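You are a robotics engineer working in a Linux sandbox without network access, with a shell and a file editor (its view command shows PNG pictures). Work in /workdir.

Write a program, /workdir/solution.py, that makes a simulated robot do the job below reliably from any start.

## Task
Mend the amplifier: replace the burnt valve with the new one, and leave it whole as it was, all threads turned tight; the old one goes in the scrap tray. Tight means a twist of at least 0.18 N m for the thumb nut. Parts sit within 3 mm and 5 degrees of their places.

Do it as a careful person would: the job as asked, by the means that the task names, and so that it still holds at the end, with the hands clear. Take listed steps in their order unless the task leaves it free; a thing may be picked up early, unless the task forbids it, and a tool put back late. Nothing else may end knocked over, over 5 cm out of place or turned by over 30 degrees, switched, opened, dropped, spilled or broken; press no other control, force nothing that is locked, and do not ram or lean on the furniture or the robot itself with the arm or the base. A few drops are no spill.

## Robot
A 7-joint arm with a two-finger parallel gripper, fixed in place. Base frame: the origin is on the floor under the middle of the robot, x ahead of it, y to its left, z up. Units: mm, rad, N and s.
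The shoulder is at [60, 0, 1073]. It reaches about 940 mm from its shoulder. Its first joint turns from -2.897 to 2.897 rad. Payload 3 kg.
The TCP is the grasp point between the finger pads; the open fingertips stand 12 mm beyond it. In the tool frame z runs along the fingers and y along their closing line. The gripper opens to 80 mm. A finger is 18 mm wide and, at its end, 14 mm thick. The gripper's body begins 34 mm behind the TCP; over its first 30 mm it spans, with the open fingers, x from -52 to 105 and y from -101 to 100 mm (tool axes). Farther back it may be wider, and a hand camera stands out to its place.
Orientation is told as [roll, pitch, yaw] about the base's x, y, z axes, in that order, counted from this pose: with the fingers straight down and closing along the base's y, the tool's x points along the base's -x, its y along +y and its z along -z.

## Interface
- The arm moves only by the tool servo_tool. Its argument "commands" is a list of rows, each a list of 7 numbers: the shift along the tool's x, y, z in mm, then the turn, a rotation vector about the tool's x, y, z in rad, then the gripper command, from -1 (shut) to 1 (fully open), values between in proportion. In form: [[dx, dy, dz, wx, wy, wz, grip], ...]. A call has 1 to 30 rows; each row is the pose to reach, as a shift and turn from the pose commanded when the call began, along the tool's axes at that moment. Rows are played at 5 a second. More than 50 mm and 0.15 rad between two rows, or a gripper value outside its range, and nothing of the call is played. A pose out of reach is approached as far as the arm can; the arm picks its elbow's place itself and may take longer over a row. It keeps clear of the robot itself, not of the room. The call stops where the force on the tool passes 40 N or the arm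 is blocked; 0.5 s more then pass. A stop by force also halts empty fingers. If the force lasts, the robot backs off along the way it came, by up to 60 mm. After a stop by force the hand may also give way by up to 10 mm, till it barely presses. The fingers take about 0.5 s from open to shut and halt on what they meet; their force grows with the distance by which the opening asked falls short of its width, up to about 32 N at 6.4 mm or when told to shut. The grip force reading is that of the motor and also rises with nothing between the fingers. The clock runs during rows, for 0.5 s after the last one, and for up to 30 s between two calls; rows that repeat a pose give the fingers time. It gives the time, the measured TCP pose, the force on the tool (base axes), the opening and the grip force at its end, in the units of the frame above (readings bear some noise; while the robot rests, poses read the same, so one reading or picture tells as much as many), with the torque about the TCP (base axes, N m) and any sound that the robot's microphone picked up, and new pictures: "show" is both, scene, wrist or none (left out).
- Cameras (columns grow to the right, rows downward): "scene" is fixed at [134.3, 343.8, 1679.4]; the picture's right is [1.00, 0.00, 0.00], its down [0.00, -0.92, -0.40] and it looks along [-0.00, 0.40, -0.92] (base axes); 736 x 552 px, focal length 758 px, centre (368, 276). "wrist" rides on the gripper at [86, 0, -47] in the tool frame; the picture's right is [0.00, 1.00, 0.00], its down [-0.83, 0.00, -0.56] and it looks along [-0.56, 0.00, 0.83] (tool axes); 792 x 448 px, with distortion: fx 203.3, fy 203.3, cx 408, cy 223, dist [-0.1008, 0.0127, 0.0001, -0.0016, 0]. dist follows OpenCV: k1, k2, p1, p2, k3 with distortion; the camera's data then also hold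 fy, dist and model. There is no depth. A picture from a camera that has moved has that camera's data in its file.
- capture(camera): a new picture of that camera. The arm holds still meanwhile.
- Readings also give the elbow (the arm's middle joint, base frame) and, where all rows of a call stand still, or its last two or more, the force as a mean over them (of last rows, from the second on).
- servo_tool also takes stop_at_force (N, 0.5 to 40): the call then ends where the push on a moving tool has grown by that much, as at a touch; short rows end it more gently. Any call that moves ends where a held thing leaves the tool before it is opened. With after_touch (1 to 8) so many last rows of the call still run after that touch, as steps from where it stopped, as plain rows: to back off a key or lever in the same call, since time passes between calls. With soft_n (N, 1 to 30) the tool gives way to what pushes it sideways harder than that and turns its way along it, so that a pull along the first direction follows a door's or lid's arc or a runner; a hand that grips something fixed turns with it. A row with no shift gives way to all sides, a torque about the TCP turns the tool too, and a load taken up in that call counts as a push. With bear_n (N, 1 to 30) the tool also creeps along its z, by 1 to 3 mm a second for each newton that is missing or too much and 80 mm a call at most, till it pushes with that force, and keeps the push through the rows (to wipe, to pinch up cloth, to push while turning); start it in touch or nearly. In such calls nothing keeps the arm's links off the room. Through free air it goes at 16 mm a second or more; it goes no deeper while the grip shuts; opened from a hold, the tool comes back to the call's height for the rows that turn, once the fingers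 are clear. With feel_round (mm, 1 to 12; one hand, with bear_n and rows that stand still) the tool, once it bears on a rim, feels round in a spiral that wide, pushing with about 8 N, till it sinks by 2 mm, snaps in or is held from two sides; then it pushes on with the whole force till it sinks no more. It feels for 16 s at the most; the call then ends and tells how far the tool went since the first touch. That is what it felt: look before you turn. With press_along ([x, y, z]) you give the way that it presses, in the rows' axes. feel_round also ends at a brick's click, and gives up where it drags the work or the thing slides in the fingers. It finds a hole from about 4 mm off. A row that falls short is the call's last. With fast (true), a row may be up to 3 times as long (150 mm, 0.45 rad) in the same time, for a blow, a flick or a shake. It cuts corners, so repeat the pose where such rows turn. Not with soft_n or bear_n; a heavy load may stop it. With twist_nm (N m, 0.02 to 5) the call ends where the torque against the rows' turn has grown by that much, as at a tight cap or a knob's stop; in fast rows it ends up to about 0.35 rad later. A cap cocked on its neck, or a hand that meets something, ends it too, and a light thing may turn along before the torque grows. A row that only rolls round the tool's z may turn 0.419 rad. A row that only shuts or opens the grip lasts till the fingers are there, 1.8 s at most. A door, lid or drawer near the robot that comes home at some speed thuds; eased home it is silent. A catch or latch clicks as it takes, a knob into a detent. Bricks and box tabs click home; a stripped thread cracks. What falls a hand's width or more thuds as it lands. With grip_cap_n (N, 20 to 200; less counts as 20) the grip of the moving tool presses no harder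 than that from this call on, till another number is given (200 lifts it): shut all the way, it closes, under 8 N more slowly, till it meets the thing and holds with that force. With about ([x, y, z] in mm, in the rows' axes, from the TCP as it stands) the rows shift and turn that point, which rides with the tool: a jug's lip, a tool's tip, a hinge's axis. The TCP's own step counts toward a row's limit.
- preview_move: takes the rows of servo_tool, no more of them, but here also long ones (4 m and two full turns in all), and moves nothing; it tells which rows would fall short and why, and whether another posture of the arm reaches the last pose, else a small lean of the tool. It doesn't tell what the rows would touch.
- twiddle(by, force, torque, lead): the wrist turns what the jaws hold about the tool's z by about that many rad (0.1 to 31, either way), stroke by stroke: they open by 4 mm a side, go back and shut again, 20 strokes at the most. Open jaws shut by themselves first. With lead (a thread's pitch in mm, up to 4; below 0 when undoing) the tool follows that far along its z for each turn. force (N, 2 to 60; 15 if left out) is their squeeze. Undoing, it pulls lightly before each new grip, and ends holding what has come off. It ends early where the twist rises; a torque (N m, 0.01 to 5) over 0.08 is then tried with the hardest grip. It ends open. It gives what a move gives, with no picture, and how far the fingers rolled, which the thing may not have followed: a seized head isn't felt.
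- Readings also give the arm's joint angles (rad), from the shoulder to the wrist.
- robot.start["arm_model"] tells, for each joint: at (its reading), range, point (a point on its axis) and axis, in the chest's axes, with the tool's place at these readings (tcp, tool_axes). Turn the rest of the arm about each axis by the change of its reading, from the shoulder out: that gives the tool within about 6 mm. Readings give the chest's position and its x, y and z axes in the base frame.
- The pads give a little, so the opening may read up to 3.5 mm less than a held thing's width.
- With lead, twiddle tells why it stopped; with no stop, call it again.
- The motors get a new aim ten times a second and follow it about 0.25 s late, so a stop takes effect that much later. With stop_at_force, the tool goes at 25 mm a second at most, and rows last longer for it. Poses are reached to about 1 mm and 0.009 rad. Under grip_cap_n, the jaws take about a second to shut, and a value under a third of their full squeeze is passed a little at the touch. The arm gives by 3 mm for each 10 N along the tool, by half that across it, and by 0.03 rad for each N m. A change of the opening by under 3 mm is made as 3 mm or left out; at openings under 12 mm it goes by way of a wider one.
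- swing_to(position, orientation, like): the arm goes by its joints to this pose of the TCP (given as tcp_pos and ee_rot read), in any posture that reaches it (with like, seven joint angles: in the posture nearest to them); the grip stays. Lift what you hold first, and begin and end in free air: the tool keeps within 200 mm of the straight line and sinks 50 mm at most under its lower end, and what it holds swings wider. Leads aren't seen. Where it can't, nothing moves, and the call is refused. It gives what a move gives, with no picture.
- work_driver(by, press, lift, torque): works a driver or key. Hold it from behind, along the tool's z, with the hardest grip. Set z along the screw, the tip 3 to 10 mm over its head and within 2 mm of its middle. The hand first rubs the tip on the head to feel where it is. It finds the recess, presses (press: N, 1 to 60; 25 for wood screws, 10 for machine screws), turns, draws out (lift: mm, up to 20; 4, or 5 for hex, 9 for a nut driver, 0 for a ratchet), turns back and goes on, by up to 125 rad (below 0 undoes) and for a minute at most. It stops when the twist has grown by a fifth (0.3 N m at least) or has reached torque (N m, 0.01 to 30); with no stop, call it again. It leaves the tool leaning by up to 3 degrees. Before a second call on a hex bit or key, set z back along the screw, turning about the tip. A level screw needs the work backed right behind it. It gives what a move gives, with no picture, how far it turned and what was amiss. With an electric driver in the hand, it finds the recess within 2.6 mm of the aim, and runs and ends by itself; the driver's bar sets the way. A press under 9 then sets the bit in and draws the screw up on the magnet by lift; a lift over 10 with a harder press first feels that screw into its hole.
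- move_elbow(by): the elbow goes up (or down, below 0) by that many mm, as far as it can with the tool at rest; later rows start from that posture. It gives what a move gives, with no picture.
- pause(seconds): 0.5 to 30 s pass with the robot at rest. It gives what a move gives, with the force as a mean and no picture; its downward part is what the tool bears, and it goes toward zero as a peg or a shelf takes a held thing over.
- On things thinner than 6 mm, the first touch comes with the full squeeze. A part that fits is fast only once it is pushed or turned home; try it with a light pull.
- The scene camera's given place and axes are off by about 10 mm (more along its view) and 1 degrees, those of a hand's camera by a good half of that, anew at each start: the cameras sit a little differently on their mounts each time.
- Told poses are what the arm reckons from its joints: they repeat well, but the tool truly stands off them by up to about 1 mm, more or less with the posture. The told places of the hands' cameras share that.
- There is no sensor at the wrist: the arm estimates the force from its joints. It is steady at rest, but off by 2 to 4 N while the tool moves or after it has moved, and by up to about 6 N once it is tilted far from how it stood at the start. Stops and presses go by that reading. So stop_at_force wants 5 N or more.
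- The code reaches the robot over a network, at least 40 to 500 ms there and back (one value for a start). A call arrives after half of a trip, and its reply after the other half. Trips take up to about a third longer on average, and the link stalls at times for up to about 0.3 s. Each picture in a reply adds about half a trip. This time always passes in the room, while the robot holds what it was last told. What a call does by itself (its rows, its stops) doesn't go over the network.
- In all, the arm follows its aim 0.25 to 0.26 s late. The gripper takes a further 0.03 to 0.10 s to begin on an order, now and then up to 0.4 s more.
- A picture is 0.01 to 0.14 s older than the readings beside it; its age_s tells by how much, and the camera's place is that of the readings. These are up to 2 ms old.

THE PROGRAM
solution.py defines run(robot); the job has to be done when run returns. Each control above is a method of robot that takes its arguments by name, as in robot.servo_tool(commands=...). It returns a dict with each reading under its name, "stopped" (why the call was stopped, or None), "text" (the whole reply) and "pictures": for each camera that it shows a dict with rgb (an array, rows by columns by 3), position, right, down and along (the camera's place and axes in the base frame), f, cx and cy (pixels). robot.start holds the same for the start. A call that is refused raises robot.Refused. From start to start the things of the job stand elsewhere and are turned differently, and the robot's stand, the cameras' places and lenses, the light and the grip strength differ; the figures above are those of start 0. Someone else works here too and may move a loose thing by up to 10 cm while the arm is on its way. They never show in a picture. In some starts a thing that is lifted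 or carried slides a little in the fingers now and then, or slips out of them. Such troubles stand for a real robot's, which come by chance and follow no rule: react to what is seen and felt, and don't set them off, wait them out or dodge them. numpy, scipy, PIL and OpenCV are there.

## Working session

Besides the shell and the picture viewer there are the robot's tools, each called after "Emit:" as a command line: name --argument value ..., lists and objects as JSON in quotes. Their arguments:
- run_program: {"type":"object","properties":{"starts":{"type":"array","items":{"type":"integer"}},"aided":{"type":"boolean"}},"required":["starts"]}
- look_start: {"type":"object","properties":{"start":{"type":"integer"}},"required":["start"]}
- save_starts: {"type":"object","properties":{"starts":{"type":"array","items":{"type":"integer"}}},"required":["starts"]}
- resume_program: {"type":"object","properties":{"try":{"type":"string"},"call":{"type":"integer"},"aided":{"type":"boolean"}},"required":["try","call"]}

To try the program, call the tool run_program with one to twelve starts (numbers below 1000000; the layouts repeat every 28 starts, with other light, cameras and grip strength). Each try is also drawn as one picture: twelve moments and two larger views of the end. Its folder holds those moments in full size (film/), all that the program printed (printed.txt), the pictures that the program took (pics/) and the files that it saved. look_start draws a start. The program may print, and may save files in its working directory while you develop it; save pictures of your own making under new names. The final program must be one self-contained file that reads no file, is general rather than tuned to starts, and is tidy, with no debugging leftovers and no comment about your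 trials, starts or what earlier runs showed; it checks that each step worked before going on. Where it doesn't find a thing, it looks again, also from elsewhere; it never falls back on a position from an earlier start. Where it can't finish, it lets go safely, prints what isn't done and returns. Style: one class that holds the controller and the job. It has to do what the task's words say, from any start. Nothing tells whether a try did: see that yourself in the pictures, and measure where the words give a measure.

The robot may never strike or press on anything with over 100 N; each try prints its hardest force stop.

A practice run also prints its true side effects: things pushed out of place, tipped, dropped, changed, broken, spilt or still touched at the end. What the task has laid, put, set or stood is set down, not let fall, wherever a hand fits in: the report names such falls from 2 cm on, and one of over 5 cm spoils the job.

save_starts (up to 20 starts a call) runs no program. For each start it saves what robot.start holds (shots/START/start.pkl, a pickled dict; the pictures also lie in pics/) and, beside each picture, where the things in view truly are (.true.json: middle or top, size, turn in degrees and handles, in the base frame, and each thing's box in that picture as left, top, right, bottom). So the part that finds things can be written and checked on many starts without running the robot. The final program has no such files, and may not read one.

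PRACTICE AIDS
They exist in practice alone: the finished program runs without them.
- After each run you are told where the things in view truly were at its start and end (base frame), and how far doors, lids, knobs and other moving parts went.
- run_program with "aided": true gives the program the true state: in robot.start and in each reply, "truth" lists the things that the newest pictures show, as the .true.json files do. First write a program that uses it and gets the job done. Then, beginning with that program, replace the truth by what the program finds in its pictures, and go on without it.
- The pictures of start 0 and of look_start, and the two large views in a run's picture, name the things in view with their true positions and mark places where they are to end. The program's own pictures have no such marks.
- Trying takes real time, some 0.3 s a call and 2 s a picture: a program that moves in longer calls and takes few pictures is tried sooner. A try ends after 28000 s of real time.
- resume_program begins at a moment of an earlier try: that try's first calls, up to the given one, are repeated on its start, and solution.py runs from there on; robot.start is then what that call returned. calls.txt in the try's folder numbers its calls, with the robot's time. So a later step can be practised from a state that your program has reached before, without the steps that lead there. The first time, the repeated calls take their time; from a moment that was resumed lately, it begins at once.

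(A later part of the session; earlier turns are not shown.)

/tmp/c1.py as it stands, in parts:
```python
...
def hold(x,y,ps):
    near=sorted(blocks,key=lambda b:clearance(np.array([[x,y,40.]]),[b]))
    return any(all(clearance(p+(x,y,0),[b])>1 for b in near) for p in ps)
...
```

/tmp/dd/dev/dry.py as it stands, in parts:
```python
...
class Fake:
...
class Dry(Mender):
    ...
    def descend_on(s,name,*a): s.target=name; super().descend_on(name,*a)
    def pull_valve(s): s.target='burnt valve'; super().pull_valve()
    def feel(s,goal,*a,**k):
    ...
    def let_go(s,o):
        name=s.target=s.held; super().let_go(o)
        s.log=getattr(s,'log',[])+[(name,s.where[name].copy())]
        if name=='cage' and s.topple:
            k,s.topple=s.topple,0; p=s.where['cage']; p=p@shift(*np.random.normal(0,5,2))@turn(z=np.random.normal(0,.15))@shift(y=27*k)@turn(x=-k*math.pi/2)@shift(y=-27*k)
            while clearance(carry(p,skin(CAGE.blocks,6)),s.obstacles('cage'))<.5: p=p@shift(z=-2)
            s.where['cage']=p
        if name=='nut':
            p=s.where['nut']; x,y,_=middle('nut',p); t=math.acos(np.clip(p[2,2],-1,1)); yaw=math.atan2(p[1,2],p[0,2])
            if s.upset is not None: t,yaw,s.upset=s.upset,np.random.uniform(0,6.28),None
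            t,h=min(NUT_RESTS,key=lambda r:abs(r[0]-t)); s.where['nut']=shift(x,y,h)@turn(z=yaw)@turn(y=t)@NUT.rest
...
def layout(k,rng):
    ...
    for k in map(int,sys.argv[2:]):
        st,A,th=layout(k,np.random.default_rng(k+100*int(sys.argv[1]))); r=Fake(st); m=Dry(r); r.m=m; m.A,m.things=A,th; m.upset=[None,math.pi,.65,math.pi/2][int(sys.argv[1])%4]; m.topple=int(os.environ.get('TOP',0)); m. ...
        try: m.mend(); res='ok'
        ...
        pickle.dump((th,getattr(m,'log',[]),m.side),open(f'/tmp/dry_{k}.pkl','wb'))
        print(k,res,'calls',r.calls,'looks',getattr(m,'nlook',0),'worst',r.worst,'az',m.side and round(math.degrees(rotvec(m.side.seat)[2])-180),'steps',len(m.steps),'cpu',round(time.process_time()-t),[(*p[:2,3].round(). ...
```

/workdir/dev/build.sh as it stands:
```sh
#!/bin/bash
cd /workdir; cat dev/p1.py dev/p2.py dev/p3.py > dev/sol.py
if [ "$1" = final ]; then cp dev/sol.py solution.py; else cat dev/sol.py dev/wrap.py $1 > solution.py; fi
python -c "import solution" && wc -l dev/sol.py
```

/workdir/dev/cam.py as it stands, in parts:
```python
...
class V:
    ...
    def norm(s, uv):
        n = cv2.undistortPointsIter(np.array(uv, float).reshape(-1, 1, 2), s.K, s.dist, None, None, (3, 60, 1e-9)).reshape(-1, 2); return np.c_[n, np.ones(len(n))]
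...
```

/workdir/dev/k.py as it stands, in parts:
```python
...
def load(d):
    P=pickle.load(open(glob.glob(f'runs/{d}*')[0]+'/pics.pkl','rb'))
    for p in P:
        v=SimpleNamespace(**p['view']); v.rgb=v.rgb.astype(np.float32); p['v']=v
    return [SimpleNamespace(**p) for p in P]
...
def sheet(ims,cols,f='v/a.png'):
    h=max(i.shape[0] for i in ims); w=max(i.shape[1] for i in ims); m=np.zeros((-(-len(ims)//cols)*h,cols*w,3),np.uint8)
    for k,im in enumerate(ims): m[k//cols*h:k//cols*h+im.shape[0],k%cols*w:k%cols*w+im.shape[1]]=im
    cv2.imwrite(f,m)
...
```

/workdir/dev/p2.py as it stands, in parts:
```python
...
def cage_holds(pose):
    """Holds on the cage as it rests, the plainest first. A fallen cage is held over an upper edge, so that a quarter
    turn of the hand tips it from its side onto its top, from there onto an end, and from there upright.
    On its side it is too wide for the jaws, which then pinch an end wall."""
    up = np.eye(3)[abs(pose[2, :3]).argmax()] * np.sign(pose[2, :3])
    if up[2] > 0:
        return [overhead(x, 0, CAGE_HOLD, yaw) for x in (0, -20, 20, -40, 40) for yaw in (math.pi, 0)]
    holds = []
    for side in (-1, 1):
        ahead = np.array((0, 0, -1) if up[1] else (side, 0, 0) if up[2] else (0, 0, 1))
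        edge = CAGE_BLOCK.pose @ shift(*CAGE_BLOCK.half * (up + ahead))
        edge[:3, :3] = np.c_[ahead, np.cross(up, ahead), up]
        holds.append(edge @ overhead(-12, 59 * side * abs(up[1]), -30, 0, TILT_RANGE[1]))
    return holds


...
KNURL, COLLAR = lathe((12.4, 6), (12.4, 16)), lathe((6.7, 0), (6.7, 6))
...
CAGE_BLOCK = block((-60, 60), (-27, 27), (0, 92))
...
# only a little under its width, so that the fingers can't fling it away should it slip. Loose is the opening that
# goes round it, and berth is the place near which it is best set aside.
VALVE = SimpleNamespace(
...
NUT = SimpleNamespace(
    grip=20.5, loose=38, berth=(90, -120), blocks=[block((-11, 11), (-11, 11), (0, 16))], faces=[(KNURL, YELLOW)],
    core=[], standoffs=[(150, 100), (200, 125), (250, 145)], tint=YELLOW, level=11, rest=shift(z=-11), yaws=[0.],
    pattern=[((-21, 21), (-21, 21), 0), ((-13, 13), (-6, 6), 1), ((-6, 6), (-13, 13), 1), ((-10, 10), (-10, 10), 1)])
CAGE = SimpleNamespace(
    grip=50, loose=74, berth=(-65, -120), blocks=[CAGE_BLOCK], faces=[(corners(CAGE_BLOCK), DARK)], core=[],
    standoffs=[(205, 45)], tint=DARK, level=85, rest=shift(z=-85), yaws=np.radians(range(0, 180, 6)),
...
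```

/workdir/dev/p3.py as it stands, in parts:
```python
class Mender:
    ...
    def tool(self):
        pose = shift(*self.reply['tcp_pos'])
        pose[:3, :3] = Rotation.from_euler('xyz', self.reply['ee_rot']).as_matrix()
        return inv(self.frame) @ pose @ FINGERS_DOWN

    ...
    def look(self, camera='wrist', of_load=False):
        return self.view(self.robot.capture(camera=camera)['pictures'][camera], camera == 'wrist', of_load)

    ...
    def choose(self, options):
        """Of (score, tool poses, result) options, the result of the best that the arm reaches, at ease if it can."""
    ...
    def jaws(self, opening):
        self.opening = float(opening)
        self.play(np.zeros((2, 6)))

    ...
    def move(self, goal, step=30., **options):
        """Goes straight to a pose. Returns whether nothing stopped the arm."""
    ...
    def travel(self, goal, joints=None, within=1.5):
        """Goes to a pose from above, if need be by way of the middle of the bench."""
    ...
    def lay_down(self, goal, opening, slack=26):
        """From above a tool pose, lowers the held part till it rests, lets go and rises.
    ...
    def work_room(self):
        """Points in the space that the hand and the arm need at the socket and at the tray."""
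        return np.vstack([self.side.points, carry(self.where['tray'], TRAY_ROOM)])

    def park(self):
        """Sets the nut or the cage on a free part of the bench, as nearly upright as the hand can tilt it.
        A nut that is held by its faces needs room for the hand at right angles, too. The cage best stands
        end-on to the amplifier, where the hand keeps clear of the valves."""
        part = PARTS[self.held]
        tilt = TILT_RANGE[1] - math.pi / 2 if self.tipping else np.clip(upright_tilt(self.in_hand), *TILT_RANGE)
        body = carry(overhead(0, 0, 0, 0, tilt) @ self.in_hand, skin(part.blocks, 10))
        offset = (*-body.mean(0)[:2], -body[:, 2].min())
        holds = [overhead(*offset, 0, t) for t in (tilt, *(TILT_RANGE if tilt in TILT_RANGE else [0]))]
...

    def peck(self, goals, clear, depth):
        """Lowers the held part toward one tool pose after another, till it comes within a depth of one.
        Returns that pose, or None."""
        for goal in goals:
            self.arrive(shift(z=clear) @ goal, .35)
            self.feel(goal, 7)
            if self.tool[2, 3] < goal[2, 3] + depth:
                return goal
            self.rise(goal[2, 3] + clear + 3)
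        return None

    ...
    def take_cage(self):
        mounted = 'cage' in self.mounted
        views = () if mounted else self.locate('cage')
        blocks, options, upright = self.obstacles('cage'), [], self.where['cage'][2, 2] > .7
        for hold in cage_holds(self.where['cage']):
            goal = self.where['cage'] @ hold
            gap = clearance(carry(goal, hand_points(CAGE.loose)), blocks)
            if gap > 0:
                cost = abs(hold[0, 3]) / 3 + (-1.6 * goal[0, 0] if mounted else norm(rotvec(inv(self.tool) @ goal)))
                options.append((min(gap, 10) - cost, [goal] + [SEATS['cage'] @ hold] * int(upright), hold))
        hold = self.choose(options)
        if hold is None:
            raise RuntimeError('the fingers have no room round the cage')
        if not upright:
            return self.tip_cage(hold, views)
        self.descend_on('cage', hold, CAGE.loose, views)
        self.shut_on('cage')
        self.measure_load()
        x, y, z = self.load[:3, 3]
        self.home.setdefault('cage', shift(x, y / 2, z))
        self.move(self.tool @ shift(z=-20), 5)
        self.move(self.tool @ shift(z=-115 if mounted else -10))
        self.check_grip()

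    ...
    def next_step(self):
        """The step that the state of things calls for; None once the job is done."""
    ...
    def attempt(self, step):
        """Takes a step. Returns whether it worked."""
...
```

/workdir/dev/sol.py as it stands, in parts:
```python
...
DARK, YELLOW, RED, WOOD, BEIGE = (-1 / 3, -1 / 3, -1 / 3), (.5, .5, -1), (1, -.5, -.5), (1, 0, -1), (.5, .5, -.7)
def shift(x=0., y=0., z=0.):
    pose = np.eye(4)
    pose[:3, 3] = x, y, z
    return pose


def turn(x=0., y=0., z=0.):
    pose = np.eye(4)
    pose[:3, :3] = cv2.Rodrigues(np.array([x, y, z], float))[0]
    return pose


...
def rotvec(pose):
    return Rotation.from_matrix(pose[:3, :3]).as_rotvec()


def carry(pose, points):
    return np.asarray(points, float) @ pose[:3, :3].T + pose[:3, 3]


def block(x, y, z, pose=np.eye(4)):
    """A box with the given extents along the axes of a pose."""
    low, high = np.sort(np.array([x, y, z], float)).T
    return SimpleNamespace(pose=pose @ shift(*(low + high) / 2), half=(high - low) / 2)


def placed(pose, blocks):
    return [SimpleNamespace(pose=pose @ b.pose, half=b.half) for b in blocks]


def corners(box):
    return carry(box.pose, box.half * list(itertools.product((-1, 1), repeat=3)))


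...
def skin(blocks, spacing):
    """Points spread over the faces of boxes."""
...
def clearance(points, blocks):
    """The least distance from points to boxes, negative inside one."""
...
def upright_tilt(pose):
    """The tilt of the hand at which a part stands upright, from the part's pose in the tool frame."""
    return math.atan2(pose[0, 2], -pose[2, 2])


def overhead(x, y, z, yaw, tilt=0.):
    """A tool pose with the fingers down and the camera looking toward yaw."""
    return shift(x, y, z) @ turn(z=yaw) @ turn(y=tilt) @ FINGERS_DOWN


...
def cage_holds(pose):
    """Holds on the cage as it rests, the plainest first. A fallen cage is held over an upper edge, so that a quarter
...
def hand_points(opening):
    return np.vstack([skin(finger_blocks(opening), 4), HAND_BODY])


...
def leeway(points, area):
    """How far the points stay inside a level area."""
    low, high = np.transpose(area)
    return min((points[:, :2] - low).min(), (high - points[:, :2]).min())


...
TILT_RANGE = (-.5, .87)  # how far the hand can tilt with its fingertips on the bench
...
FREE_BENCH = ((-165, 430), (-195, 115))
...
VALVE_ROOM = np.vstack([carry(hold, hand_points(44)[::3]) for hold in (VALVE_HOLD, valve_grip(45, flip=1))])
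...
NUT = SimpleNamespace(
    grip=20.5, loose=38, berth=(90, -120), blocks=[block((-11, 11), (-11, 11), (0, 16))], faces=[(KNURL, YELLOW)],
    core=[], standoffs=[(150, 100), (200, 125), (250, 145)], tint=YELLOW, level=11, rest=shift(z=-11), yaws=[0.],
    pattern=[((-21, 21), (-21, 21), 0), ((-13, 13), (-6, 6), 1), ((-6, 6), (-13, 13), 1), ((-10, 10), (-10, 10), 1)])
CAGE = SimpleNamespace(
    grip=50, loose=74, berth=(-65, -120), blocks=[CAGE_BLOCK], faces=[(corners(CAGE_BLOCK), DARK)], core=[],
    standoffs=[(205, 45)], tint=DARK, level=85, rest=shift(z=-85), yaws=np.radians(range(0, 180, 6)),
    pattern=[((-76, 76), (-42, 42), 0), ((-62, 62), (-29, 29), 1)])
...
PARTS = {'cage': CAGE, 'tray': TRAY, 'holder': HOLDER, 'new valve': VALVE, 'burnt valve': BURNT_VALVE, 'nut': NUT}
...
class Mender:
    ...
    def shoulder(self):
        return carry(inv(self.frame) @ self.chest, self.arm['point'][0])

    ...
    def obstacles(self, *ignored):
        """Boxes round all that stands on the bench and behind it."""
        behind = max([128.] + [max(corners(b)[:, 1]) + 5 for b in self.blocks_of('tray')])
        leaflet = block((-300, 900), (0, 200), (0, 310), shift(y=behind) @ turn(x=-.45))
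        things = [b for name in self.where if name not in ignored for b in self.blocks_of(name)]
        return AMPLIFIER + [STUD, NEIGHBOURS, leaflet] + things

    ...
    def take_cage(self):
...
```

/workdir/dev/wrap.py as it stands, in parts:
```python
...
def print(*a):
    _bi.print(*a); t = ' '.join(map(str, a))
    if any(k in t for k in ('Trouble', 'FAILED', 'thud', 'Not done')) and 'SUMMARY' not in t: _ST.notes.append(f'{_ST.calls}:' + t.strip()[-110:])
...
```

Emit:
resume_program --try "079_start113" --call 222 --aided true

```text
start 113: the program ran to its end; ended at 1502 s after 264 calls; force stops 0; side effects: none; picture: runs/080_start113/film.png
truly, at the start (base frame, mm): valve cage middle [174.0, 612.0, 844.0], turned -45.0 degrees; rectifier middle [148.0, 638.0, 828.0], turned -45.0 degrees; new valve middle [309.0, 369.0, 755.0], turned 44.0 degrees; thumb nut middle [174.0, 612.0, 898.0], turned -45.0 degrees; burnt valve middle [199.0, 587.0, 833.0], turned -45.0 degrees; scrap top [387.0, 465.0, 744.0], turned -45.0 degrees
truly, at the end (base frame, mm): valve cage middle [53.0, 611.0, 791.0], turned -45.0 degrees; rectifier middle [148.0, 638.0, 828.0], turned -45.0 degrees; new valve middle [200.0, 586.0, 833.0], turned -69.0 degrees; thumb nut middle [145.0, 450.0, 748.0], turned -76.0 degrees; burnt valve middle [387.0, 464.0, 759.0], turned -157.0 degrees; scrap top [388.0, 465.0, 744.0], turned -45.0 degrees; valve holder middle [257.0, 359.0, 749.0], turned -64.0 degrees; scrap tray middle [388.0, 465.0, 755.0], turned -45.0 degrees; machine head middle [429.0, 178.0, 764.0], turned -53.0 degrees; leaflet middle [456.0, 675.0, 873.0], turned -46.0 degrees; machine head middle [480.0, 127.0, 764.0],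 turned -40.0 degrees; amplifier chassis middle [198.0, 637.0, 821.0], turned -45.0 degrees; machine head middle [526.0, 81.0, 764.0], turned -49.0 degrees
h 80.1
368 t1118 > search []
368 t1118 > locate ['cage']
   372 spot cage None
   376 spot cage None
   378 spot cage None
   380 spot cage None
   383 spot cage None
   386 spot cage None
   388 spot cage None
Trouble: the cage was not found.
389 t1196 > recover []
391 t1203 > survey []
   396 spot cage None
   396 spot tray [255.8,47.7,0.2] err [0.4,0.3,0.3] tilt None vs 0.0
   396 spot holder [238.1,-120.3,0.2] err [0.2,-0.1,0.3] tilt 0 vs 0.0
   396 spot nut [96.2,-141.9,3.6] err [1.2,-1.9,2.1] tilt 0 vs 37.2
width 80.1
396 t1213 > search []
396 t1213 > locate ['cage']
   402 spot cage None
   406 spot cage None
   408 spot cage None
   410 spot cage None
   413 spot cage None
   416 spot cage None
   418 spot cage None
Trouble: the cage was not found.
419 t1288 > recover []
421 t1295 > survey []
   426 spot cage None
   426 spot tray [255.8,47.2,0.1] err [0.4,-0.1,0.2] tilt None vs 0.0
   426 spot holder [238.2,-120.4,0.2] err [0.3,-0.1,0.3] tilt 0 vs 0.0
   426 spot nut [95.7,-141.9,3.6] err [1.1,-1.8,2.0] tilt 0 vs 37.2
width 80.1
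426 t1304 > search []
426 t1304 > locate ['cage']
   430 spot cage None
   434 spot cage None
   436 spot cage None
   438 spot cage None
   441 spot cage None
   444 spot cage None
   446 spot cage None
Trouble: the cage was not found.
447 t1383 > recover []
449 t1391 > survey []
   454 spot cage None
   454 spot tray [256.1,47.0,0.1] err [0.7,-0.4,0.2] tilt None vs 0.0
   454 spot holder [238.2,-120.4,0.2] err [0.3,-0.2,0.3] tilt 0 vs 0.0
   454 spot nut [96.0,-142.0,3.6] err [1.3,-1.9,2.1] tilt 0 vs 37.2
width 80.1
454 t1401 > search []
454 t1401 > locate ['cage']
   458 spot cage None
   462 spot cage None
   464 spot cage None
   466 spot cage None
   469 spot cage None
   472 spot cage None
   474 spot cage None
Trouble: the cage was not found.
475 t1485 > recover []
477 t1493 > survey []
   482 spot cage None
   482 spot tray [256.1,47.6,0.1] err [0.6,0.3,0.2] tilt None vs 0.0
   482 spot holder [238.4,-120.1,0.2] err [0.5,0.1,0.3] tilt 0 vs 0.0
   482 spot nut [96.3,-141.9,3.6] err [1.4,-1.9,2.1] tilt 0 vs 37.2
width 80.1
END calls 482 time 1502.2
SUMMARY ['244:Trouble: the cage was not found.', '272:Trouble: the cage was not found.', '300:Trouble: the cage was not found.', '328:Trouble: the cage was not found.', '360:Trouble: the cage was not found.', '388:Trouble: the cage was not found.', '418:Trouble: the cage was not found.', '446:Trouble: the cage was not found.', '474:Trouble: the cage was not found.'] True
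```

```bash
cd /workdir; head -12 runs/080_start113/printed.txt; cat /tmp/t1 /tmp/t2; python - <<'E'
import sys; sys.path.insert(0,'dev')
from k import *
P=load('080_start113'); print([(p.call,p.truth.get('valve cage')) for p in P[:2]])
g=lambda x:(255*(x[...,::-1]/255)**.6).astype(np.uint8)
sheet([g(p.v.rgb) for p in (P[0],P[2],P[3],P[4])],2)
E
```

```text
RESUME 218 617.9
218 t618 > recover []
220 t620 > survey []
   224 spot cage None
   224 spot tray [256.1,48.1,0.1] err [0.6,0.8,0.2] tilt None vs 0.0
   224 spot holder [238.3,-120.1,0.3] err [0.4,0.1,0.4] tilt 0 vs 0.0
   224 spot nut [94.5,-129.2,3.6] err [0.9,1.2,2.1] tilt 0 vs 37.2
224 t624 > search []
224 t624 > locate ['cage']
   228 spot cage None
   232 spot cage None
   234 spot cage None
1 FAIL RuntimeError('there is no room for the cage') ['mend', 'attempt', 'take_cage', 'tip_cage', 'park'] calls 107 looks 19 worst (1.8, ['scrap_valve', 'lay_down', 'let_go']) az -35 steps 11 cpu 38 []
2 ok calls 223 looks 28 worst (1.8, ['scrap_valve', 'lay_down', 'let_go']) az -42 steps 16 cpu 54 [(-85, -115, 1), (375, -135, 1), (-39, -135, 0), (-85, -155, 0)]
3 ok calls 216 looks 25 worst (1.8, ['scrap_valve', 'lay_down', 'let_go']) az -35 steps 15 cpu 42 [(-65, -115, 1), (395, -135, 1), (-85, -69, 0), (375, -95, 1)]
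4 ok calls 213 looks 25 worst (1.8, ['scrap_valve', 'lay_down', 'let_go']) az -42 steps 15 cpu 35 [(-65, -115, 1), (355, -115, 0), (-85, -69, 0), (375, -95, 1)]
6 ok calls 212 looks 25 worst (1.8, ['scrap_valve', 'lay_down', 'let_go']) az -42 steps 15 cpu 44 [(-65, -115, 1), (355, -115, 0), (-85, -69, 0), (375, -75, 1)]
9 FAIL RuntimeError('there is no room for the cage') ['mend', 'attempt', 'take_cage', 'tip_cage', 'park'] calls 98 looks 16 worst (1.8, ['scrap_valve', 'lay_down', 'let_go']) az -35 steps 10 cpu 44 []
0 ok calls 225 looks 28 worst (1.8, ['scrap_valve', 'lay_down', 'let_go']) az -42 steps 16 cpu 54 [(375, -95, 1), (375, -135, 1), (-125, -69, 0), (375, -75, 1)]
5 ok calls 230 looks 28 worst (1.8, ['scrap_valve', 'lay_down', 'let_go']) az -92 steps 16 cpu 56 [(-125, -115, 1), (335, -135, 0), (-125, -69, 0), (-125, -115, 1)]
10 ok calls 216 looks 25 worst (1.8, ['scrap_valve', 'lay_down', 'let_go']) az -35 steps 15 cpu 38 [(-65, -115, 1), (395, -135, 1), (-85, -69, 0), (375, -95, 1)]
13 FAIL RuntimeError('there is no room for the cage') ['mend', 'attempt', 'take_cage', 'tip_cage', 'park'] calls 96 looks 16 worst (1.8, ['scrap_valve', 'lay_down', 'let_go']) az -92 steps 10 cpu 32 []
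1 FAIL RuntimeError('there is no room for the cage') ['mend', 'attempt', 'take_cage', 'tip_cage', 'park'] calls 108 looks 19 worst (1.8, ['scrap_valve', 'lay_down', 'let_go']) az -35 steps 11 cpu 41 []
2 ok calls 211 looks 25 worst (1.8, ['scrap_valve', 'lay_down', 'let_go']) az -42 steps 15 cpu 46 [(-85, -115, 1), (-105, -115, 0), (-39, -135, 0), (-85, -155, 0)]
3 FAIL RuntimeError('there is no room for the cage') ['mend', 'attempt', 'take_cage', 'tip_cage', 'park'] calls 83 looks 13 worst (1.8, ['scrap_valve', 'lay_down', 'let_go']) az -35 steps 9 cpu 23 []
4 ok calls 216 looks 25 worst (1.8, ['scrap_valve', 'lay_down', 'let_go']) az -42 steps 15 cpu 41 [(-65, -115, 1), (355, -115, 0), (-85, -69, 0), (375, -95, 1)]
6 FAIL RuntimeError('there is no free way to a pose') ['mend', 'attempt', 'take_cage', 'tip_cage', 'park', 'travel'] calls 80 looks 13 worst (1.8, ['scrap_valve', 'lay_down', 'let_go']) az -42 steps 9 cpu 29 []
9 FAIL RuntimeError('there is no room for the cage') ['mend', 'attempt', 'take_cage', 'tip_cage', 'park'] calls 100 looks 16 worst (1.8, ['scrap_valve', 'lay_down', 'let_go']) az -35 steps 10 cpu 44 []
0 ok calls 227 looks 28 worst (1.8, ['scrap_valve', 'lay_down', 'let_go']) az -42 steps 16 cpu 56 [(375, -95, 1), (355, -115, 0), (-125, -69, 0), (375, -75, 1)]
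5 FAIL RuntimeError('the fingers have no room round the cage') ['mend', 'attempt', 'take_cage'] calls 87 looks 15 worst (1.8, ['scrap_valve', 'lay_down', 'let_go']) az -92 steps 10 cpu 29 []
10 FAIL RuntimeError('there is no room for the cage') ['mend', 'attempt', 'take_cage', 'tip_cage', 'park'] calls 83 looks 13 worst (1.8, ['scrap_valve', 'lay_down', 'let_go']) az -35 steps 9 cpu 25 []
13 FAIL RuntimeError('a pose is out of reach') ['mend', 'attempt', 'take_cage', 'tip_cage', 'descend_on', 'descend_on', 'travel'] calls 87 looks 15 worst (1.8, ['scrap_valve', 'lay_down', 'let_go']) az -92 steps 10 cpu 26 []
[(222, {'name': 'valve cage', 'centre': [53.0, 611.0, 791.0], 'size': [120.0, 54.0, 92.0], 'yaw': -45.0, 'tilt': 48, 'foot_top_z': [740.0, 842.0], 'call': 222}), (224, {'name': 'valve cage', 'centre': [53.0, 611.0, 791.0], 'size': [120.0, 54.0, 92.0], 'yaw': -45.0, 'tilt': 48, 'foot_top_z': [740.0, 842.0], 'call': 224})]
```

View /workdir/v/a.png

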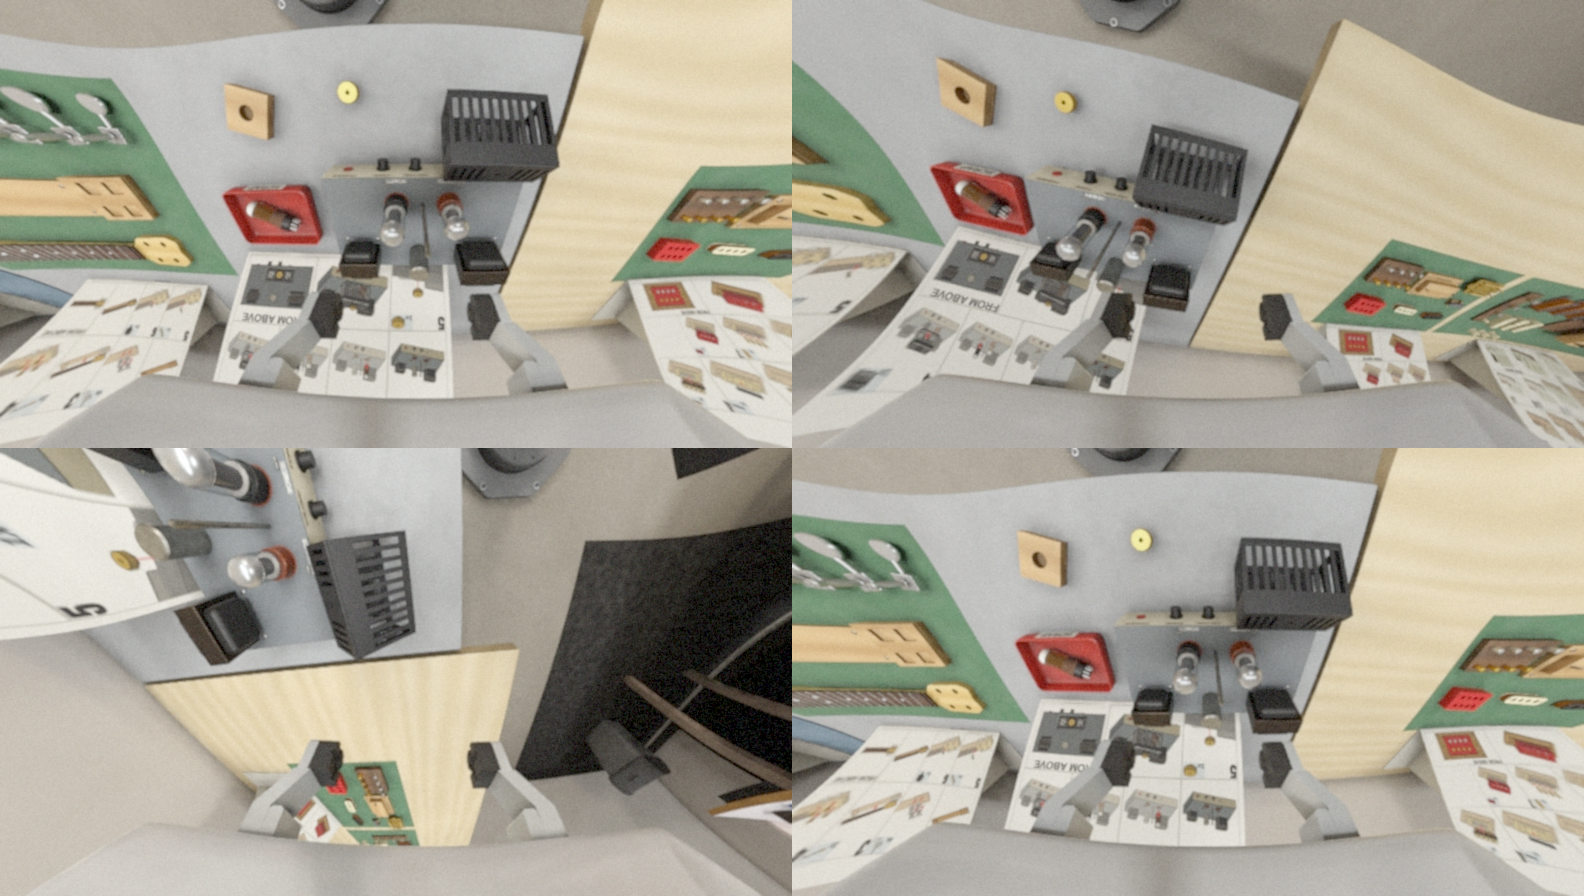

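```bash
cd /workdir; python - <<'E'
s=open('/workdir/dev/dry.py').read()
a=s.index("        if name=='cage' and s.topple:"); b=s.index("        if name=='nut':\n")
s=s[:a]+s[b:]
s=s.replace("    def pull_valve(s):","""    def take_cage(s):
        if s.topple and 'new valve' in s.fitted:
            k,s.topple=s.topple,0; p=s.where['cage']; k*=-np.sign(p[0,1]+1e-3*p[1,1]); p=p@shift(*np.random.normal(0,5,2))@turn(z=np.random.normal(0,.15))@shift(y=27*k)@turn(x=-k*math.pi/2)@shift(y=-27*k)
            for _ in range(60):
                if clearance(carry(p,skin(CAGE.blocks,6)),s.obstacles('cage'))<.5: p=p@shift(z=-2)
            s.where['cage']=p; s.log.append(('cage',p))
        super().take_cage()
    def tip_cage(s,*a):
        pickle.dump({k:v for k,v in vars(s).items() if k!='robot'},open(f'/tmp/tip_{s.tag}_{len(s.log)}.pkl','wb')); super().tip_cage(*a)
    def pull_valve(s):""")
s=s.replace("m.topple=int(os.environ.get('TOP',0));","m.topple=int(os.environ.get('TOP',0)); m.tag=f'{k}_{m.topple}';")
s=s.replace("if n=='cage'][:-1]","if n=='cage']")
open('/workdir/dev/dry.py','w').write(s)
E
python - <<'E'
import sys; sys.path.insert(0,'dev')
from dry import *
for k in range(28):
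    st,A,th=layout(k,np.random.default_rng(k)); r=Fake(st); m=Dry(r); m.frame=A
    print(k, m.shoulder.round(), round(math.degrees(math.atan2(A[1,3],A[0,3]-60))), end=' | ' if k%3<2 else '\n')
E
```

```text
0 [  20. -706.  333.] 92 | 1 [ 352. -514.  333.] 79 | 2 [ -30. -656.  333.] 87
3 [ 302. -564.  333.] 73 | 4 [ 210. -496.  333.] 23 | 5 [ 510. -396.  333.] 52
6 [  52. -513.  333.] 51 | 7 [ 402. -514.  333.] 83 | 8 [ -30. -556.  333.] 87
9 [ 268. -414.  333.] -12 | 10 [ 302. -564.  333.] 73 | 11 [ 402. -563.  333.] 81
12 [ 168. -463.  333.] -25 | 13 [ 453. -513.  333.] 86 | 14 [ 360. -546.  333.] 33
15 [ 352. -464.  333.] 82 | 16 [ -30. -656.  333.] 87 | 17 [ 250. -556.  333.] -66
18 [ 260. -546.  333.] 25 | 19 [ 402. -514.  333.] 83 | 20 [ 202. -663.  333.] 62
21 [ 303. -663.  333.] 70 | 22 [ 260. -446.  333.] 30 | 23 [ 410. -496.  333.] 40
24 [ 510. -396.  333.] 52 | 25 [ 402. -564.  333.] 81 | 26 [ 268. -564.  333.] -20
27 [ 402. -564.  333.] 81 | 
```

```bash
cd /workdir; python - <<'E'
p3='dev/p3.py'
s=open(p3).read(); a=s.index("    def park(self):"); b=s.index("    def peck(self")
open(p3,'w').write(s[:a]+'''    def berths(self, holds):
        """Yields options for setting the held part on the bench, with room for the hand in some holds: the present
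        one and those to follow. The cage best stands end-on to the amplifier, where the hand clears the valves."""
        part, blocks, needed = PARTS[self.held], self.obstacles(), self.work_room()
        pose, wanted = holds[0] @ self.in_hand, carry(self.where['new valve'], VALVE_ROOM)
        hands = [carry(hold, hand_points(part.loose)[::3]) for hold in holds]
        points = np.vstack([carry(pose, skin(part.blocks, 10)), *hands])
        yaws = np.radians(range(0, 360, 45 if self.tipping else 90))
        for x, y, yaw in itertools.product(*(range(*span, 20) for span in FREE_BENCH), yaws):
            spot = shift(x, y) @ turn(z=yaw)
            there = placed(spot @ pose, part.blocks)
            edge = leeway(corners(there[0]), FREE_BENCH)
            if edge < 0 or clearance(corners(there[0]), blocks) < 12:
                continue
            gap = min(clearance(carry(spot, points), blocks), 20 if self.fitted else clearance(needed, there))
            if gap > 8:
                score = 2 * min(gap, 20) + 2 * min(clearance(wanted, there), 15) + min(edge, 45)
                score += 30 * abs(spot[1, 0]) * (part is CAGE and not self.tipping)
                score -= math.dist((x, y), part.berth) / 20 + norm(rotvec(spot @ holds[0] @ inv(self.tool)))
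                yield score, [spot @ hold for hold in holds], spot @ holds[0]

    def park(self):
        """Sets the nut or the cage on a free part of the bench, as nearly upright as the hand can tilt it.
        A nut that is held by its faces needs room for the hand at right angles, too."""
        part = PARTS[self.held]
        tilt = TILT_RANGE[1] - math.pi / 2 if self.tipping else np.clip(upright_tilt(self.in_hand), *TILT_RANGE)
        body = carry(overhead(0, 0, 0, 0, tilt) @ self.in_hand, skin(part.blocks, 10))
        offset = (*-body.mean(0)[:2], -body[:, 2].min())
        holds = [overhead(*offset, 0, t) for t in (tilt, *(TILT_RANGE if tilt in TILT_RANGE else [0]))]
        if part is NUT and self.reply['grip_width'] < part.grip:
            holds += [overhead(*offset, yaw, TILT_RANGE[1]) for yaw in (-math.pi / 2, math.pi / 2)]
        pose = holds[0] @ self.in_hand
        plans = [[holds[0], pose @ hold] for hold in cage_holds(pose)[:2]] if self.tipping else [holds]
        goal = self.choose([option for plan in plans for option in self.berths(plan)])
        if goal is None:
            raise RuntimeError(f'there is no room for the {self.held}')
        self.travel(shift(z=45) @ goal, within=.8)
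        self.lay_down(goal, part.loose, 12 if part is NUT else 26)

'''+s[b:])
E
dev/build.sh; export OMP_NUM_THREADS=1 OPENBLAS_NUM_THREADS=1; (TOP=1 timeout 560 python dev/dry.py 0 1 3 4 6 9 5 13 12 22 15 > /tmp/t1 2>&1 & TOP=-1 timeout 560 python dev/dry.py 0 1 3 4 6 9 5 13 12 22 15 > /tmp/t2 2>&1; wait); cat /tmp/t1 /tmp/t2 | sed 's/calls.*az/az/' | cut -c1-260
```

```text
1679 dev/sol.py
1 ok az -35 steps 17 cpu 72 [(-65, -115, 1), (-91, -125, 1), (-85, -115, 1), (-19, -135, 0), (-65, -155, 0), (0, 0, 0)]
3 ok az -35 steps 15 cpu 52 [(-65, -115, 1), (-88, -113, 1), (315, -55, 0), (-19, -135, 0), (315, -95, 1), (0, 0, 0)]
4 ok az -42 steps 15 cpu 49 [(-65, -115, 1), (-91, -113, 1), (335, -135, 0), (-39, -135, 0), (315, -95, 1), (0, 0, 0)]
6 FAIL RuntimeError('there is no free way to a pose') ['mend', 'attempt', 'take_cage', 'take_cage', 'tip_cage', 'tip_cage', 'park', 'travel'] az -42 steps 9 cpu 31 [(-65, -115, 1), (-89, -113, 1)]
    short 0.023 [ 0.37 -0.69 -1.39  2.98  0.76 -0.58 -1.26] ['take_cage', 'tip_cage', 'park', 'travel', 'arrive', 'move', 'play']
    short 0.115 [ 0.49 -0.67 -1.6   3.03  0.52 -0.58 -1.1 ] ['take_cage', 'tip_cage', 'park', 'travel', 'arrive', 'move', 'play']
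    short 0.21 [ 0.64 -0.66 -1.84  3.04  0.31 -0.58 -0.98] ['take_cage', 'tip_cage', 'park', 'travel', 'arrive', 'move', 'play']
    short 0.092 [ 0.65 -0.63 -1.86  3.04  0.26 -0.58 -0.93] ['take_cage', 'tip_cage', 'park', 'travel', 'arrive', 'move', 'play']
9 FAIL RuntimeError('the arm could not reach its goal') ['mend', 'attempt', 'take_cage', 'take_cage', 'tip_cage', 'tip_cage', 'park', 'travel', 'arrive'] az -35 steps 10 cpu 44 [(-65, -115, 1), (-97, -114, 1)]
5 ok az -92 steps 16 cpu 78 [(-125, -115, 1), (-146, -108, 1), (335, -95, 1), (361, -75, 0), (-125, -115, 1), (0, 0, 0)]
13 ok az -92 steps 16 cpu 59 [(-125, -115, 1), (-154, -109, 1), (195, -95, 1), (195, -49, 0), (375, -95, 1), (0, 0, 0)]
12 FAIL RuntimeError('the fingers have no room round the cage') ['mend', 'attempt', 'take_cage', 'take_cage'] az -42 steps 10 cpu 28 [(375, -95, 1), (406, -96, 1)]
22 ok az -35 steps 15 cpu 63 [(-65, -115, 1), (-88, -113, 1), (-85, -115, 1), (-19, -135, 0), (-65, -155, 0), (0, 0, 0)]
15 ok az -35 steps 16 cpu 62 [(375, -95, 1), (352, -96, 1), (335, -95, 1), (-19, -135, 0), (-85, -135, 0), (0, 0, 0)]
    short 0.013 [ 2.01  0.59 -0.31  2.   -1.21  0.43  2.08] ['take_cage', 'tip_cage', 'park', 'lay_down', 'move', 'play']
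    short 0.029 [ 2.05  0.62 -0.36  1.99 -1.2   0.4   2.08] ['take_cage', 'tip_cage', 'park', 'lay_down', 'move', 'play']
    short 0.014 [ 1.98  1.44 -0.5   0.44 -0.01  2.04 -0.67] ['take_cage', 'tip_cage', 'descend_on', 'move', 'play']
    short 0.023 [ 2.    1.4  -0.51  0.52 -0.    2.   -0.68] ['take_cage', 'tip_cage', 'descend_on', 'arrive', 'move', 'play']
    short 0.01 [ 2.02  1.37 -0.52  0.6   0.    1.97 -0.68] ['take_cage', 'tip_cage', 'descend_on', 'arrive', 'move', 'play']
1 FAIL RuntimeError('the arm could not reach its goal') ['mend', 'attempt', 'take_cage', 'take_cage', 'tip_cage', 'tip_cage', 'descend_on', 'descend_on', 'arrive'] az -35 steps 12 cpu 42 [(-65, -115, 1), (-39, -117, 1), (-85, -114, 0)]
3 ok az -35 steps 15 cpu 51 [(-65, -115, 1), (-81, -115, 1), (315, -55, 0), (-19, -135, 0), (315, -95, 1), (0, 0, 0)]
4 ok az -42 steps 15 cpu 51 [(-65, -115, 1), (-89, -118, 1), (-65, -115, 1), (-39, -135, 0), (315, -95, 1), (0, 0, 0)]
6 ok az -42 steps 15 cpu 53 [(-65, -115, 1), (-41, -123, 1), (295, -55, 0), (-39, -135, 0), (275, -95, 1), (0, 0, 0)]
9 ok az -35 steps 16 cpu 63 [(-65, -115, 1), (-89, -116, 1), (315, -55, 0), (-19, -135, 0), (375, -35, 1), (0, 0, 0)]
5 FAIL RuntimeError('the fingers have no room round the cage') ['mend', 'attempt', 'take_cage', 'take_cage'] az -92 steps 10 cpu 25 [(-125, -115, 1), (-157, -123, 1)]
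13 FAIL RuntimeError('the fingers have no room round the cage') ['mend', 'attempt', 'take_cage', 'take_cage'] az -92 steps 10 cpu 21 [(-125, -115, 1), (-107, -116, 1)]
12 ok az -42 steps 16 cpu 65 [(375, -95, 1), (365, -94, 1), (-65, -115, 1), (-39, -135, 0), (355, -95, 1), (0, 0, 0)]
22 ok az -35 steps 15 cpu 54 [(-65, -115, 1), (-88, -118, 1), (-65, -115, 1), (-19, -135, 0), (-65, -155, 0), (0, 0, 0)]
15 ok az -35 steps 16 cpu 68 [(375, -95, 1), (362, -111, 1), (-65, -115, 1), (-19, -135, 0), (-85, -135, 0), (0, 0, 0)]
```

```bash
cd /workdir; python - <<'E'
def sub(f,a,b):
    s=open(f).read(); assert s.count(a)==1,(s.count(a),a); open(f,'w').write(s.replace(a,b))
sub('dev/p3.py',"        for x, y, yaw in itertools.product(*(range(*span, 20) for span in FREE_BENCH), yaws):","        for x, y, yaw in itertools.product(*(range(low + 10, high, 20) for low, high in FREE_BENCH), yaws):")
sub('dev/p2.py',"berth=(-65, -120)","berth=(-75, -120)")
E
grep -n "> take_cage" runs/078_start110/printed.txt runs/078_start116/printed.txt runs/078_start118/printed.txt; cat > /tmp/go.py <<'E'
K=1
def go(m):
    m.take_cage(); m.park(); m.take_cage()
    up=shift(z=-m.load[2,3])@m.load
    edge=shift(*up[:2,3])@shift(x=27*K,z=3)
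    m.move(shift(z=3)@up@inv(m.in_hand),5)
    m.move(edge@turn(y=.65*K)@inv(edge)@m.tool,5)
    m.held=None; m.jaws(80); m.move(m.tool@shift(z=-70),10)
    m.where['cage']=up; m.lost={'cage'}
    m.attempt(m.recover); bad=0
    for _ in range(9):
        step=m.next_step()
        if step==m.take_nut or bad>1: break
        if not m.attempt(step): m.look('scene'); m.attempt(m.recover); bad+=1
E
python dev/resume2.py /tmp/go.py 078_start110:$(grep "> take_cage" runs/078_start110/printed.txt | tail -1 | cut -d' ' -f1)
```

```text
runs/078_start110/printed.txt:24:59 t302 > take_cage []
runs/078_start110/printed.txt:80:185 t573 > take_cage []
runs/078_start116/printed.txt:25:67 t293 > take_cage []
runs/078_start116/printed.txt:67:164 t488 > take_cage []
runs/078_start118/printed.txt:25:62 t292 > take_cage []
runs/078_start118/printed.txt:67:159 t478 > take_cage []
1679 dev/sol.py
078_start110:185 573.0
```

Emit:
resume_program --try "078_start110" --call 185 --aided true

```text
start 110: the program ran to its end; ended at 741 s after 85 calls; force stops 0; side effects: none; picture: runs/081_start110/film.png
truly, at the start (base frame, mm): valve cage middle [648.0, -209.0, 844.0], turned -135.0 degrees; rectifier middle [673.0, -184.0, 828.0], turned -135.0 degrees; new valve middle [355.0, -361.0, 755.0], turned 68.0 degrees; thumb nut middle [648.0, -209.0, 898.0], turned -135.0 degrees; burnt valve middle [622.0, -235.0, 833.0], turned -135.0 degrees; scrap top [501.0, -423.0, 744.0], turned -135.0 degrees; valve holder middle [423.0, -296.0, 749.0], turned -135.0 degrees; amplifier chassis middle [672.0, -234.0, 821.0], turned -135.0 degrees
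truly, at the end (base frame, mm): valve cage middle [336.0, -400.0, 767.0], turned 134.0 degrees; rectifier middle [673.0, -184.0, 828.0], turned -135.0 degrees; new valve middle [622.0, -235.0, 833.0], turned 171.0 degrees; thumb nut middle [485.0, -181.0, 748.0], turned -167.0 degrees; burnt valve middle [506.0, -443.0, 759.0], turned -52.0 degrees; scrap top [501.0, -423.0, 744.0], turned -135.0 degrees; valve holder middle [423.0, -296.0, 749.0], turned -135.0 degrees; scrap tray middle [501.0, -423.0, 755.0], turned -135.0 degrees; machine head middle [214.0, -464.0, 764.0], turned -143.0 degrees; machine head middle [162.0, -515.0, 764.0], turned -130.0 degrees; amplifier chassis middle [672.0, -234.0, 821.0], turned -135.0 degrees; machine head middle [116.0, -561.0, 764.0], turned -139.0 degrees; leaflet middle [778.0, -544.0, 873.0], turned -143.0 degrees
err [0.4,-0.1,-0.0] tilt 0 vs 0.0
   196 confirm cage share 1.00 err [0.4,-0.1,0.0] tilt 0 vs 0.0
   201 feel False at [-85.8,-135.1,77.1] goal [-85.0,-134.4,76.7] F [-0.1, 0.6, -1.1]
   206 shut_on w 53.8 F 23.0
   207 measure_load cage share 0.97 moved [0.3,0.0,-0.3] [0.0,-0.1,0.0] w 53.8 err [0.6,-0.7,0.3] tilt 0 vs 0.4
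209 t603 > park []
   213 feel False at [304.6,-83.7,89.5] goal [305.0,-84.4,89.1] F [-1.0, 0.7, -3.2]
   215 feel True at [305.7,-84.8,77.2] goal [305.0,-84.4,65.1] F [-1.2, 1.5, 1.3]
   216 let_go tool [305.7,-84.8,77.2]
217 t620 > take_cage []
217 t620 > locate ['cage']
   222 spot cage [305.8,-84.7,-0.4] err [0.3,-0.9,-0.1] tilt 0 vs 0.0
   226 confirm cage share 0.94 err [-0.0,-0.7,0.0] tilt 0 vs 0.0
   228 feel False at [306.0,-83.8,76.9] goal [305.5,-84.4,76.7] F [0.5, 1.4, -0.4]
   233 shut_on w 53.8 F 22.3
   234 measure_load cage share 0.93 moved [0.1,0.0,-0.1] [0.0,-0.0,0.0] w 53.8 err [-0.1,-0.0,0.1] tilt 0 vs 0.2
   MOVED valve cage 239 [ 343. -393.  792.] -> 240 [ 336. -400.  767.] 134.0 90
240 t651 > recover []
242 t655 > survey []
   247 spot cage [309.6,-85.5,27.0] err [0.6,-0.8,0.3] tilt 90 vs 90.0
   247 spot tray [256.1,47.2,0.2] err [1.6,-0.5,0.5] tilt None vs 0.0
   247 spot holder [220.2,-98.0,0.1] err [0.2,-0.7,0.4] tilt 0 vs 0.0
   247 spot nut [95.7,-135.2,0.1] err [0.8,-0.3,0.4] tilt 0 vs 0.0
247 t662 > take_cage []
247 t662 > locate ['cage']
   251 spot cage [309.0,-85.2,27.0] err [-0.1,-0.6,0.3] tilt 90 vs 90.0
Trouble: the fingers have no room round the cage.
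252 t688 > recover []
254 t695 > survey []
   258 spot cage [309.5,-85.5,27.0] err [0.5,-0.9,0.3] tilt 90 vs 90.0
   258 spot tray [256.1,47.4,0.2] err [1.6,-0.3,0.5] tilt None vs 0.0
   258 spot holder [220.1,-98.2,0.2] err [0.1,-0.9,0.5] tilt 0 vs 0.0
   258 spot nut [95.5,-135.0,0.1] err [0.6,-0.1,0.4] tilt 0 vs 0.0
258 t701 > take_cage []
258 t701 > locate ['cage']
   263 spot cage [309.2,-85.1,26.9] err [0.1,-0.5,0.2] tilt 90 vs 90.0
Trouble: the fingers have no room round the cage.
264 t728 > recover []
266 t734 > survey []
   270 spot cage [309.7,-85.6,27.0] err [0.6,-0.9,0.3] tilt 90 vs 90.0
   270 spot tray [256.2,47.3,0.2] err [1.7,-0.4,0.5] tilt None vs 0.0
   270 spot holder [220.2,-98.2,0.3] err [0.2,-0.9,0.6] tilt 0 vs 0.0
   270 spot nut [95.6,-135.1,0.2] err [0.7,-0.2,0.5] tilt 0 vs 0.0
END calls 270 time 740.4
SUMMARY ['251:Trouble: the fingers have no room round the cage.', '263:Trouble: the fingers have no room round the cage.'] True
```

```bash
cd /workdir; python - <<'E'
def sub(f,a,b):
    s=open(f).read(); assert s.count(a)==1,(s.count(a),a); open(f,'w').write(s.replace(a,b))
p2,p3='dev/p2.py','dev/p3.py'
sub(p2,"    for side in (-1, 1):\n        ahead","    for tilt, side in itertools.product((.87, .62), (-1, 1)):\n        ahead")
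sub(p2,"edge @ overhead(-12, 59 * side * abs(up[1]), -30, 0, TILT_RANGE[1])","edge @ overhead(0, 59 * side * abs(up[1]), 0, 0, tilt) @ shift(-13.5, 0, 28)")
sub(p2,"grip=20.5, loose=38, berth=(90, -120), blocks=[block((-11, 11), (-11, 11), (0, 16))], faces=[(KNURL, YELLOW)],\n    core=[], standoffs","grip=20.5, loose=38, berth=(90, -120), margin=45, blocks=[block((-11, 11), (-11, 11), (0, 16))], core=[],\n    faces=[(KNURL, YELLOW)], standoffs")
sub(p2,"(250, 145)], tint=YELLOW, level=11, rest=shift(z=-11), yaws=[0.],\n","(250, 145)],\n    tint=YELLOW, level=11, rest=shift(z=-11), yaws=[0.],\n")
sub(p2,"berth=(-75, -120), blocks=[CAGE_BLOCK], faces=[(corners(CAGE_BLOCK), DARK)], core=[],","berth=(-75, -120), margin=10, blocks=[CAGE_BLOCK], faces=[(corners(CAGE_BLOCK), DARK)], core=[],")
sub(p2,"# goes round it, and berth is the place near which it is best set aside.","# goes round it. It is best set aside near its berth, with a margin to the edge of the free bench.")
sub(p3,"+ min(edge, 45)\n","+ min(edge, part.margin)\n")
sub(p3,'''        tilt = TILT_RANGE[1] - math.pi / 2 if self.tipping else np.clip(upright_tilt(self.in_hand), *TILT_RANGE)
''','''        tilt = upright_tilt(self.in_hand)
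        tilt = tilt % (-math.pi / 2) if self.tipping else np.clip(tilt, *TILT_RANGE)
''')
sub(p3,"cost = abs(hold[0, 3]) / 3 + (-1.6 * goal[0, 0] if mounted else norm(rotvec(inv(self.tool) @ goal)))","cost = rank // 2 * 4 + (-goal[0, 0] if mounted else norm(rotvec(inv(self.tool) @ goal)))")
sub(p3,"for hold in cage_holds(self.where['cage']):","for rank, hold in enumerate(cage_holds(self.where['cage'])):")
E
python dev/resume2.py /tmp/go.py 078_start110:185
```

```text
1681 dev/sol.py
078_start110:185 573.0
```

Emit:
resume_program --try "078_start110" --call 185 --aided true

```text
start 110: the program ran to its end; ended at 881 s after 170 calls; force stops 0; side effects: none; picture: runs/082_start110/film.png
truly, at the start (base frame, mm): valve cage middle [648.0, -209.0, 844.0], turned -135.0 degrees; rectifier middle [673.0, -184.0, 828.0], turned -135.0 degrees; new valve middle [355.0, -361.0, 755.0], turned 68.0 degrees; thumb nut middle [648.0, -209.0, 898.0], turned -135.0 degrees; burnt valve middle [622.0, -235.0, 833.0], turned -135.0 degrees; scrap top [501.0, -423.0, 744.0], turned -135.0 degrees; valve holder middle [423.0, -296.0, 749.0], turned -135.0 degrees; amplifier chassis middle [672.0, -234.0, 821.0], turned -135.0 degrees
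truly, at the end (base frame, mm): valve cage middle [648.0, -209.0, 844.0], turned -135.0 degrees; rectifier middle [673.0, -184.0, 828.0], turned -135.0 degrees; new valve middle [622.0, -235.0, 833.0], turned 171.0 degrees; thumb nut middle [485.0, -181.0, 748.0], turned -167.0 degrees; burnt valve middle [506.0, -443.0, 759.0], turned -52.0 degrees; scrap top [501.0, -423.0, 744.0], turned -135.0 degrees; amplifier chassis middle [672.0, -234.0, 821.0], turned -135.0 degrees; valve holder middle [423.0, -296.0, 749.0], turned -135.0 degrees; scrap tray middle [501.0, -423.0, 755.0], turned -135.0 degrees; leaflet middle [778.0, -544.0, 873.0], turned -143.0 degrees
ut_on w 2.3 F 37.8
259 t704 > park []
   264 feel False at [-76.2,-183.7,91.1] goal [-76.4,-184.0,91.3] F [0.3, 3.2, -4.3]
   266 feel True at [-76.0,-183.7,78.9] goal [-76.4,-184.0,67.3] F [0.5, 1.9, -1.6]
   267 let_go tool [-76.1,-183.7,78.9]
268 t727 > take_cage []
268 t727 > locate ['cage']
   274 spot cage [-75.6,-125.0,92.0] err [-0.1,-0.5,0.3] tilt 180 vs 180.0
274 t737 > tip_cage []
   278 confirm cage share 0.98 err [0.1,-0.5,0.4] tilt 180 vs 180.0
   281 feel False at [-75.6,-205.2,91.2] goal [-75.4,-204.4,90.8] F [-0.1, -0.9, -1.4]
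   284 feel False at [-75.4,-172.8,63.4] goal [-75.4,-172.3,63.7] F [-0.2, -0.1, -0.9]
   285 shut_on w 53.8 F 22.4
286 t757 > park []
   293 feel False at [-57.2,-145.9,119.6] goal [-57.4,-145.0,119.3] F [0.9, 2.3, -4.2]
   295 feel True at [-57.5,-145.2,107.6] goal [-57.4,-145.0,95.3] F [-0.8, 0.7, -1.1]
   296 let_go tool [-57.5,-145.2,107.6]
297 t782 > take_cage []
297 t782 > locate ['cage']
   302 spot cage [-28.7,-146.5,60.1] err [0.8,-0.6,0.3] tilt 90 vs 90.2
302 t791 > tip_cage []
   305 confirm cage share 1.00 err [0.9,-0.6,0.5] tilt 90 vs 90.2
   309 feel False at [-140.3,-146.3,118.8] goal [-140.2,-145.8,118.7] F [-1.3, -1.6, -0.7]
   310 feel False at [-108.1,-145.8,92.2] goal [-108.0,-146.1,91.7] F [1.0, -2.2, 0.8]
   311 shut_on w 54.0 F 22.5
312 t809 > park []
   317 feel False at [-43.3,-144.5,90.8] goal [-43.4,-145.0,91.3] F [-0.4, 2.1, -3.3]
   319 feel True at [-43.5,-145.0,79.1] goal [-43.4,-145.0,67.3] F [-0.8, 0.7, -1.1]
   320 let_go tool [-43.5,-145.0,79.1]
321 t831 > take_cage []
321 t831 > locate ['cage']
   327 spot cage [-75.8,-144.8,-0.2] err [0.4,0.2,0.1] tilt 0 vs 0.0
   331 confirm cage share 1.00 err [0.4,0.3,0.2] tilt 0 vs 0.0
   334 feel False at [-75.5,-144.6,77.0] goal [-75.8,-144.7,76.9] F [-0.6, 1.2, -1.0]
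   335 shut_on w 53.8 F 22.9
   336 measure_load cage share 0.97 moved [0.2,0.0,-0.0] [0.0,-0.1,0.0] w 53.8 err [-0.2,-0.1,0.2] tilt 0 vs 0.1
338 t855 > fit_cage []
   339 measure_load cage share 0.97 moved [0.1,0.0,-0.5] [0.0,-0.2,0.0] w 53.8 err [0.4,-0.7,0.8] tilt 0 vs 0.3
   342 measure_load cage share 0.98 moved [-0.1,0.0,0.4] [0.0,0.1,0.0] w 53.8 err [0.6,-0.2,-0.5] tilt 0 vs 0.1
   347 feel False at [0.4,0.3,154.6] goal [0.2,-0.3,154.6] F [-0.5, 0.8, -1.3]
   353 feel True at [0.2,0.3,135.0] goal [0.2,-0.3,130.6] F [-0.7, -0.1, -0.6]
   353 settle_cage True [0.2,0.3,135.0] goal [0.2,-0.3,134.6]
   354 let_go tool [0.1,0.2,135.0]
END calls 355 time 881.1
SUMMARY [] True
```

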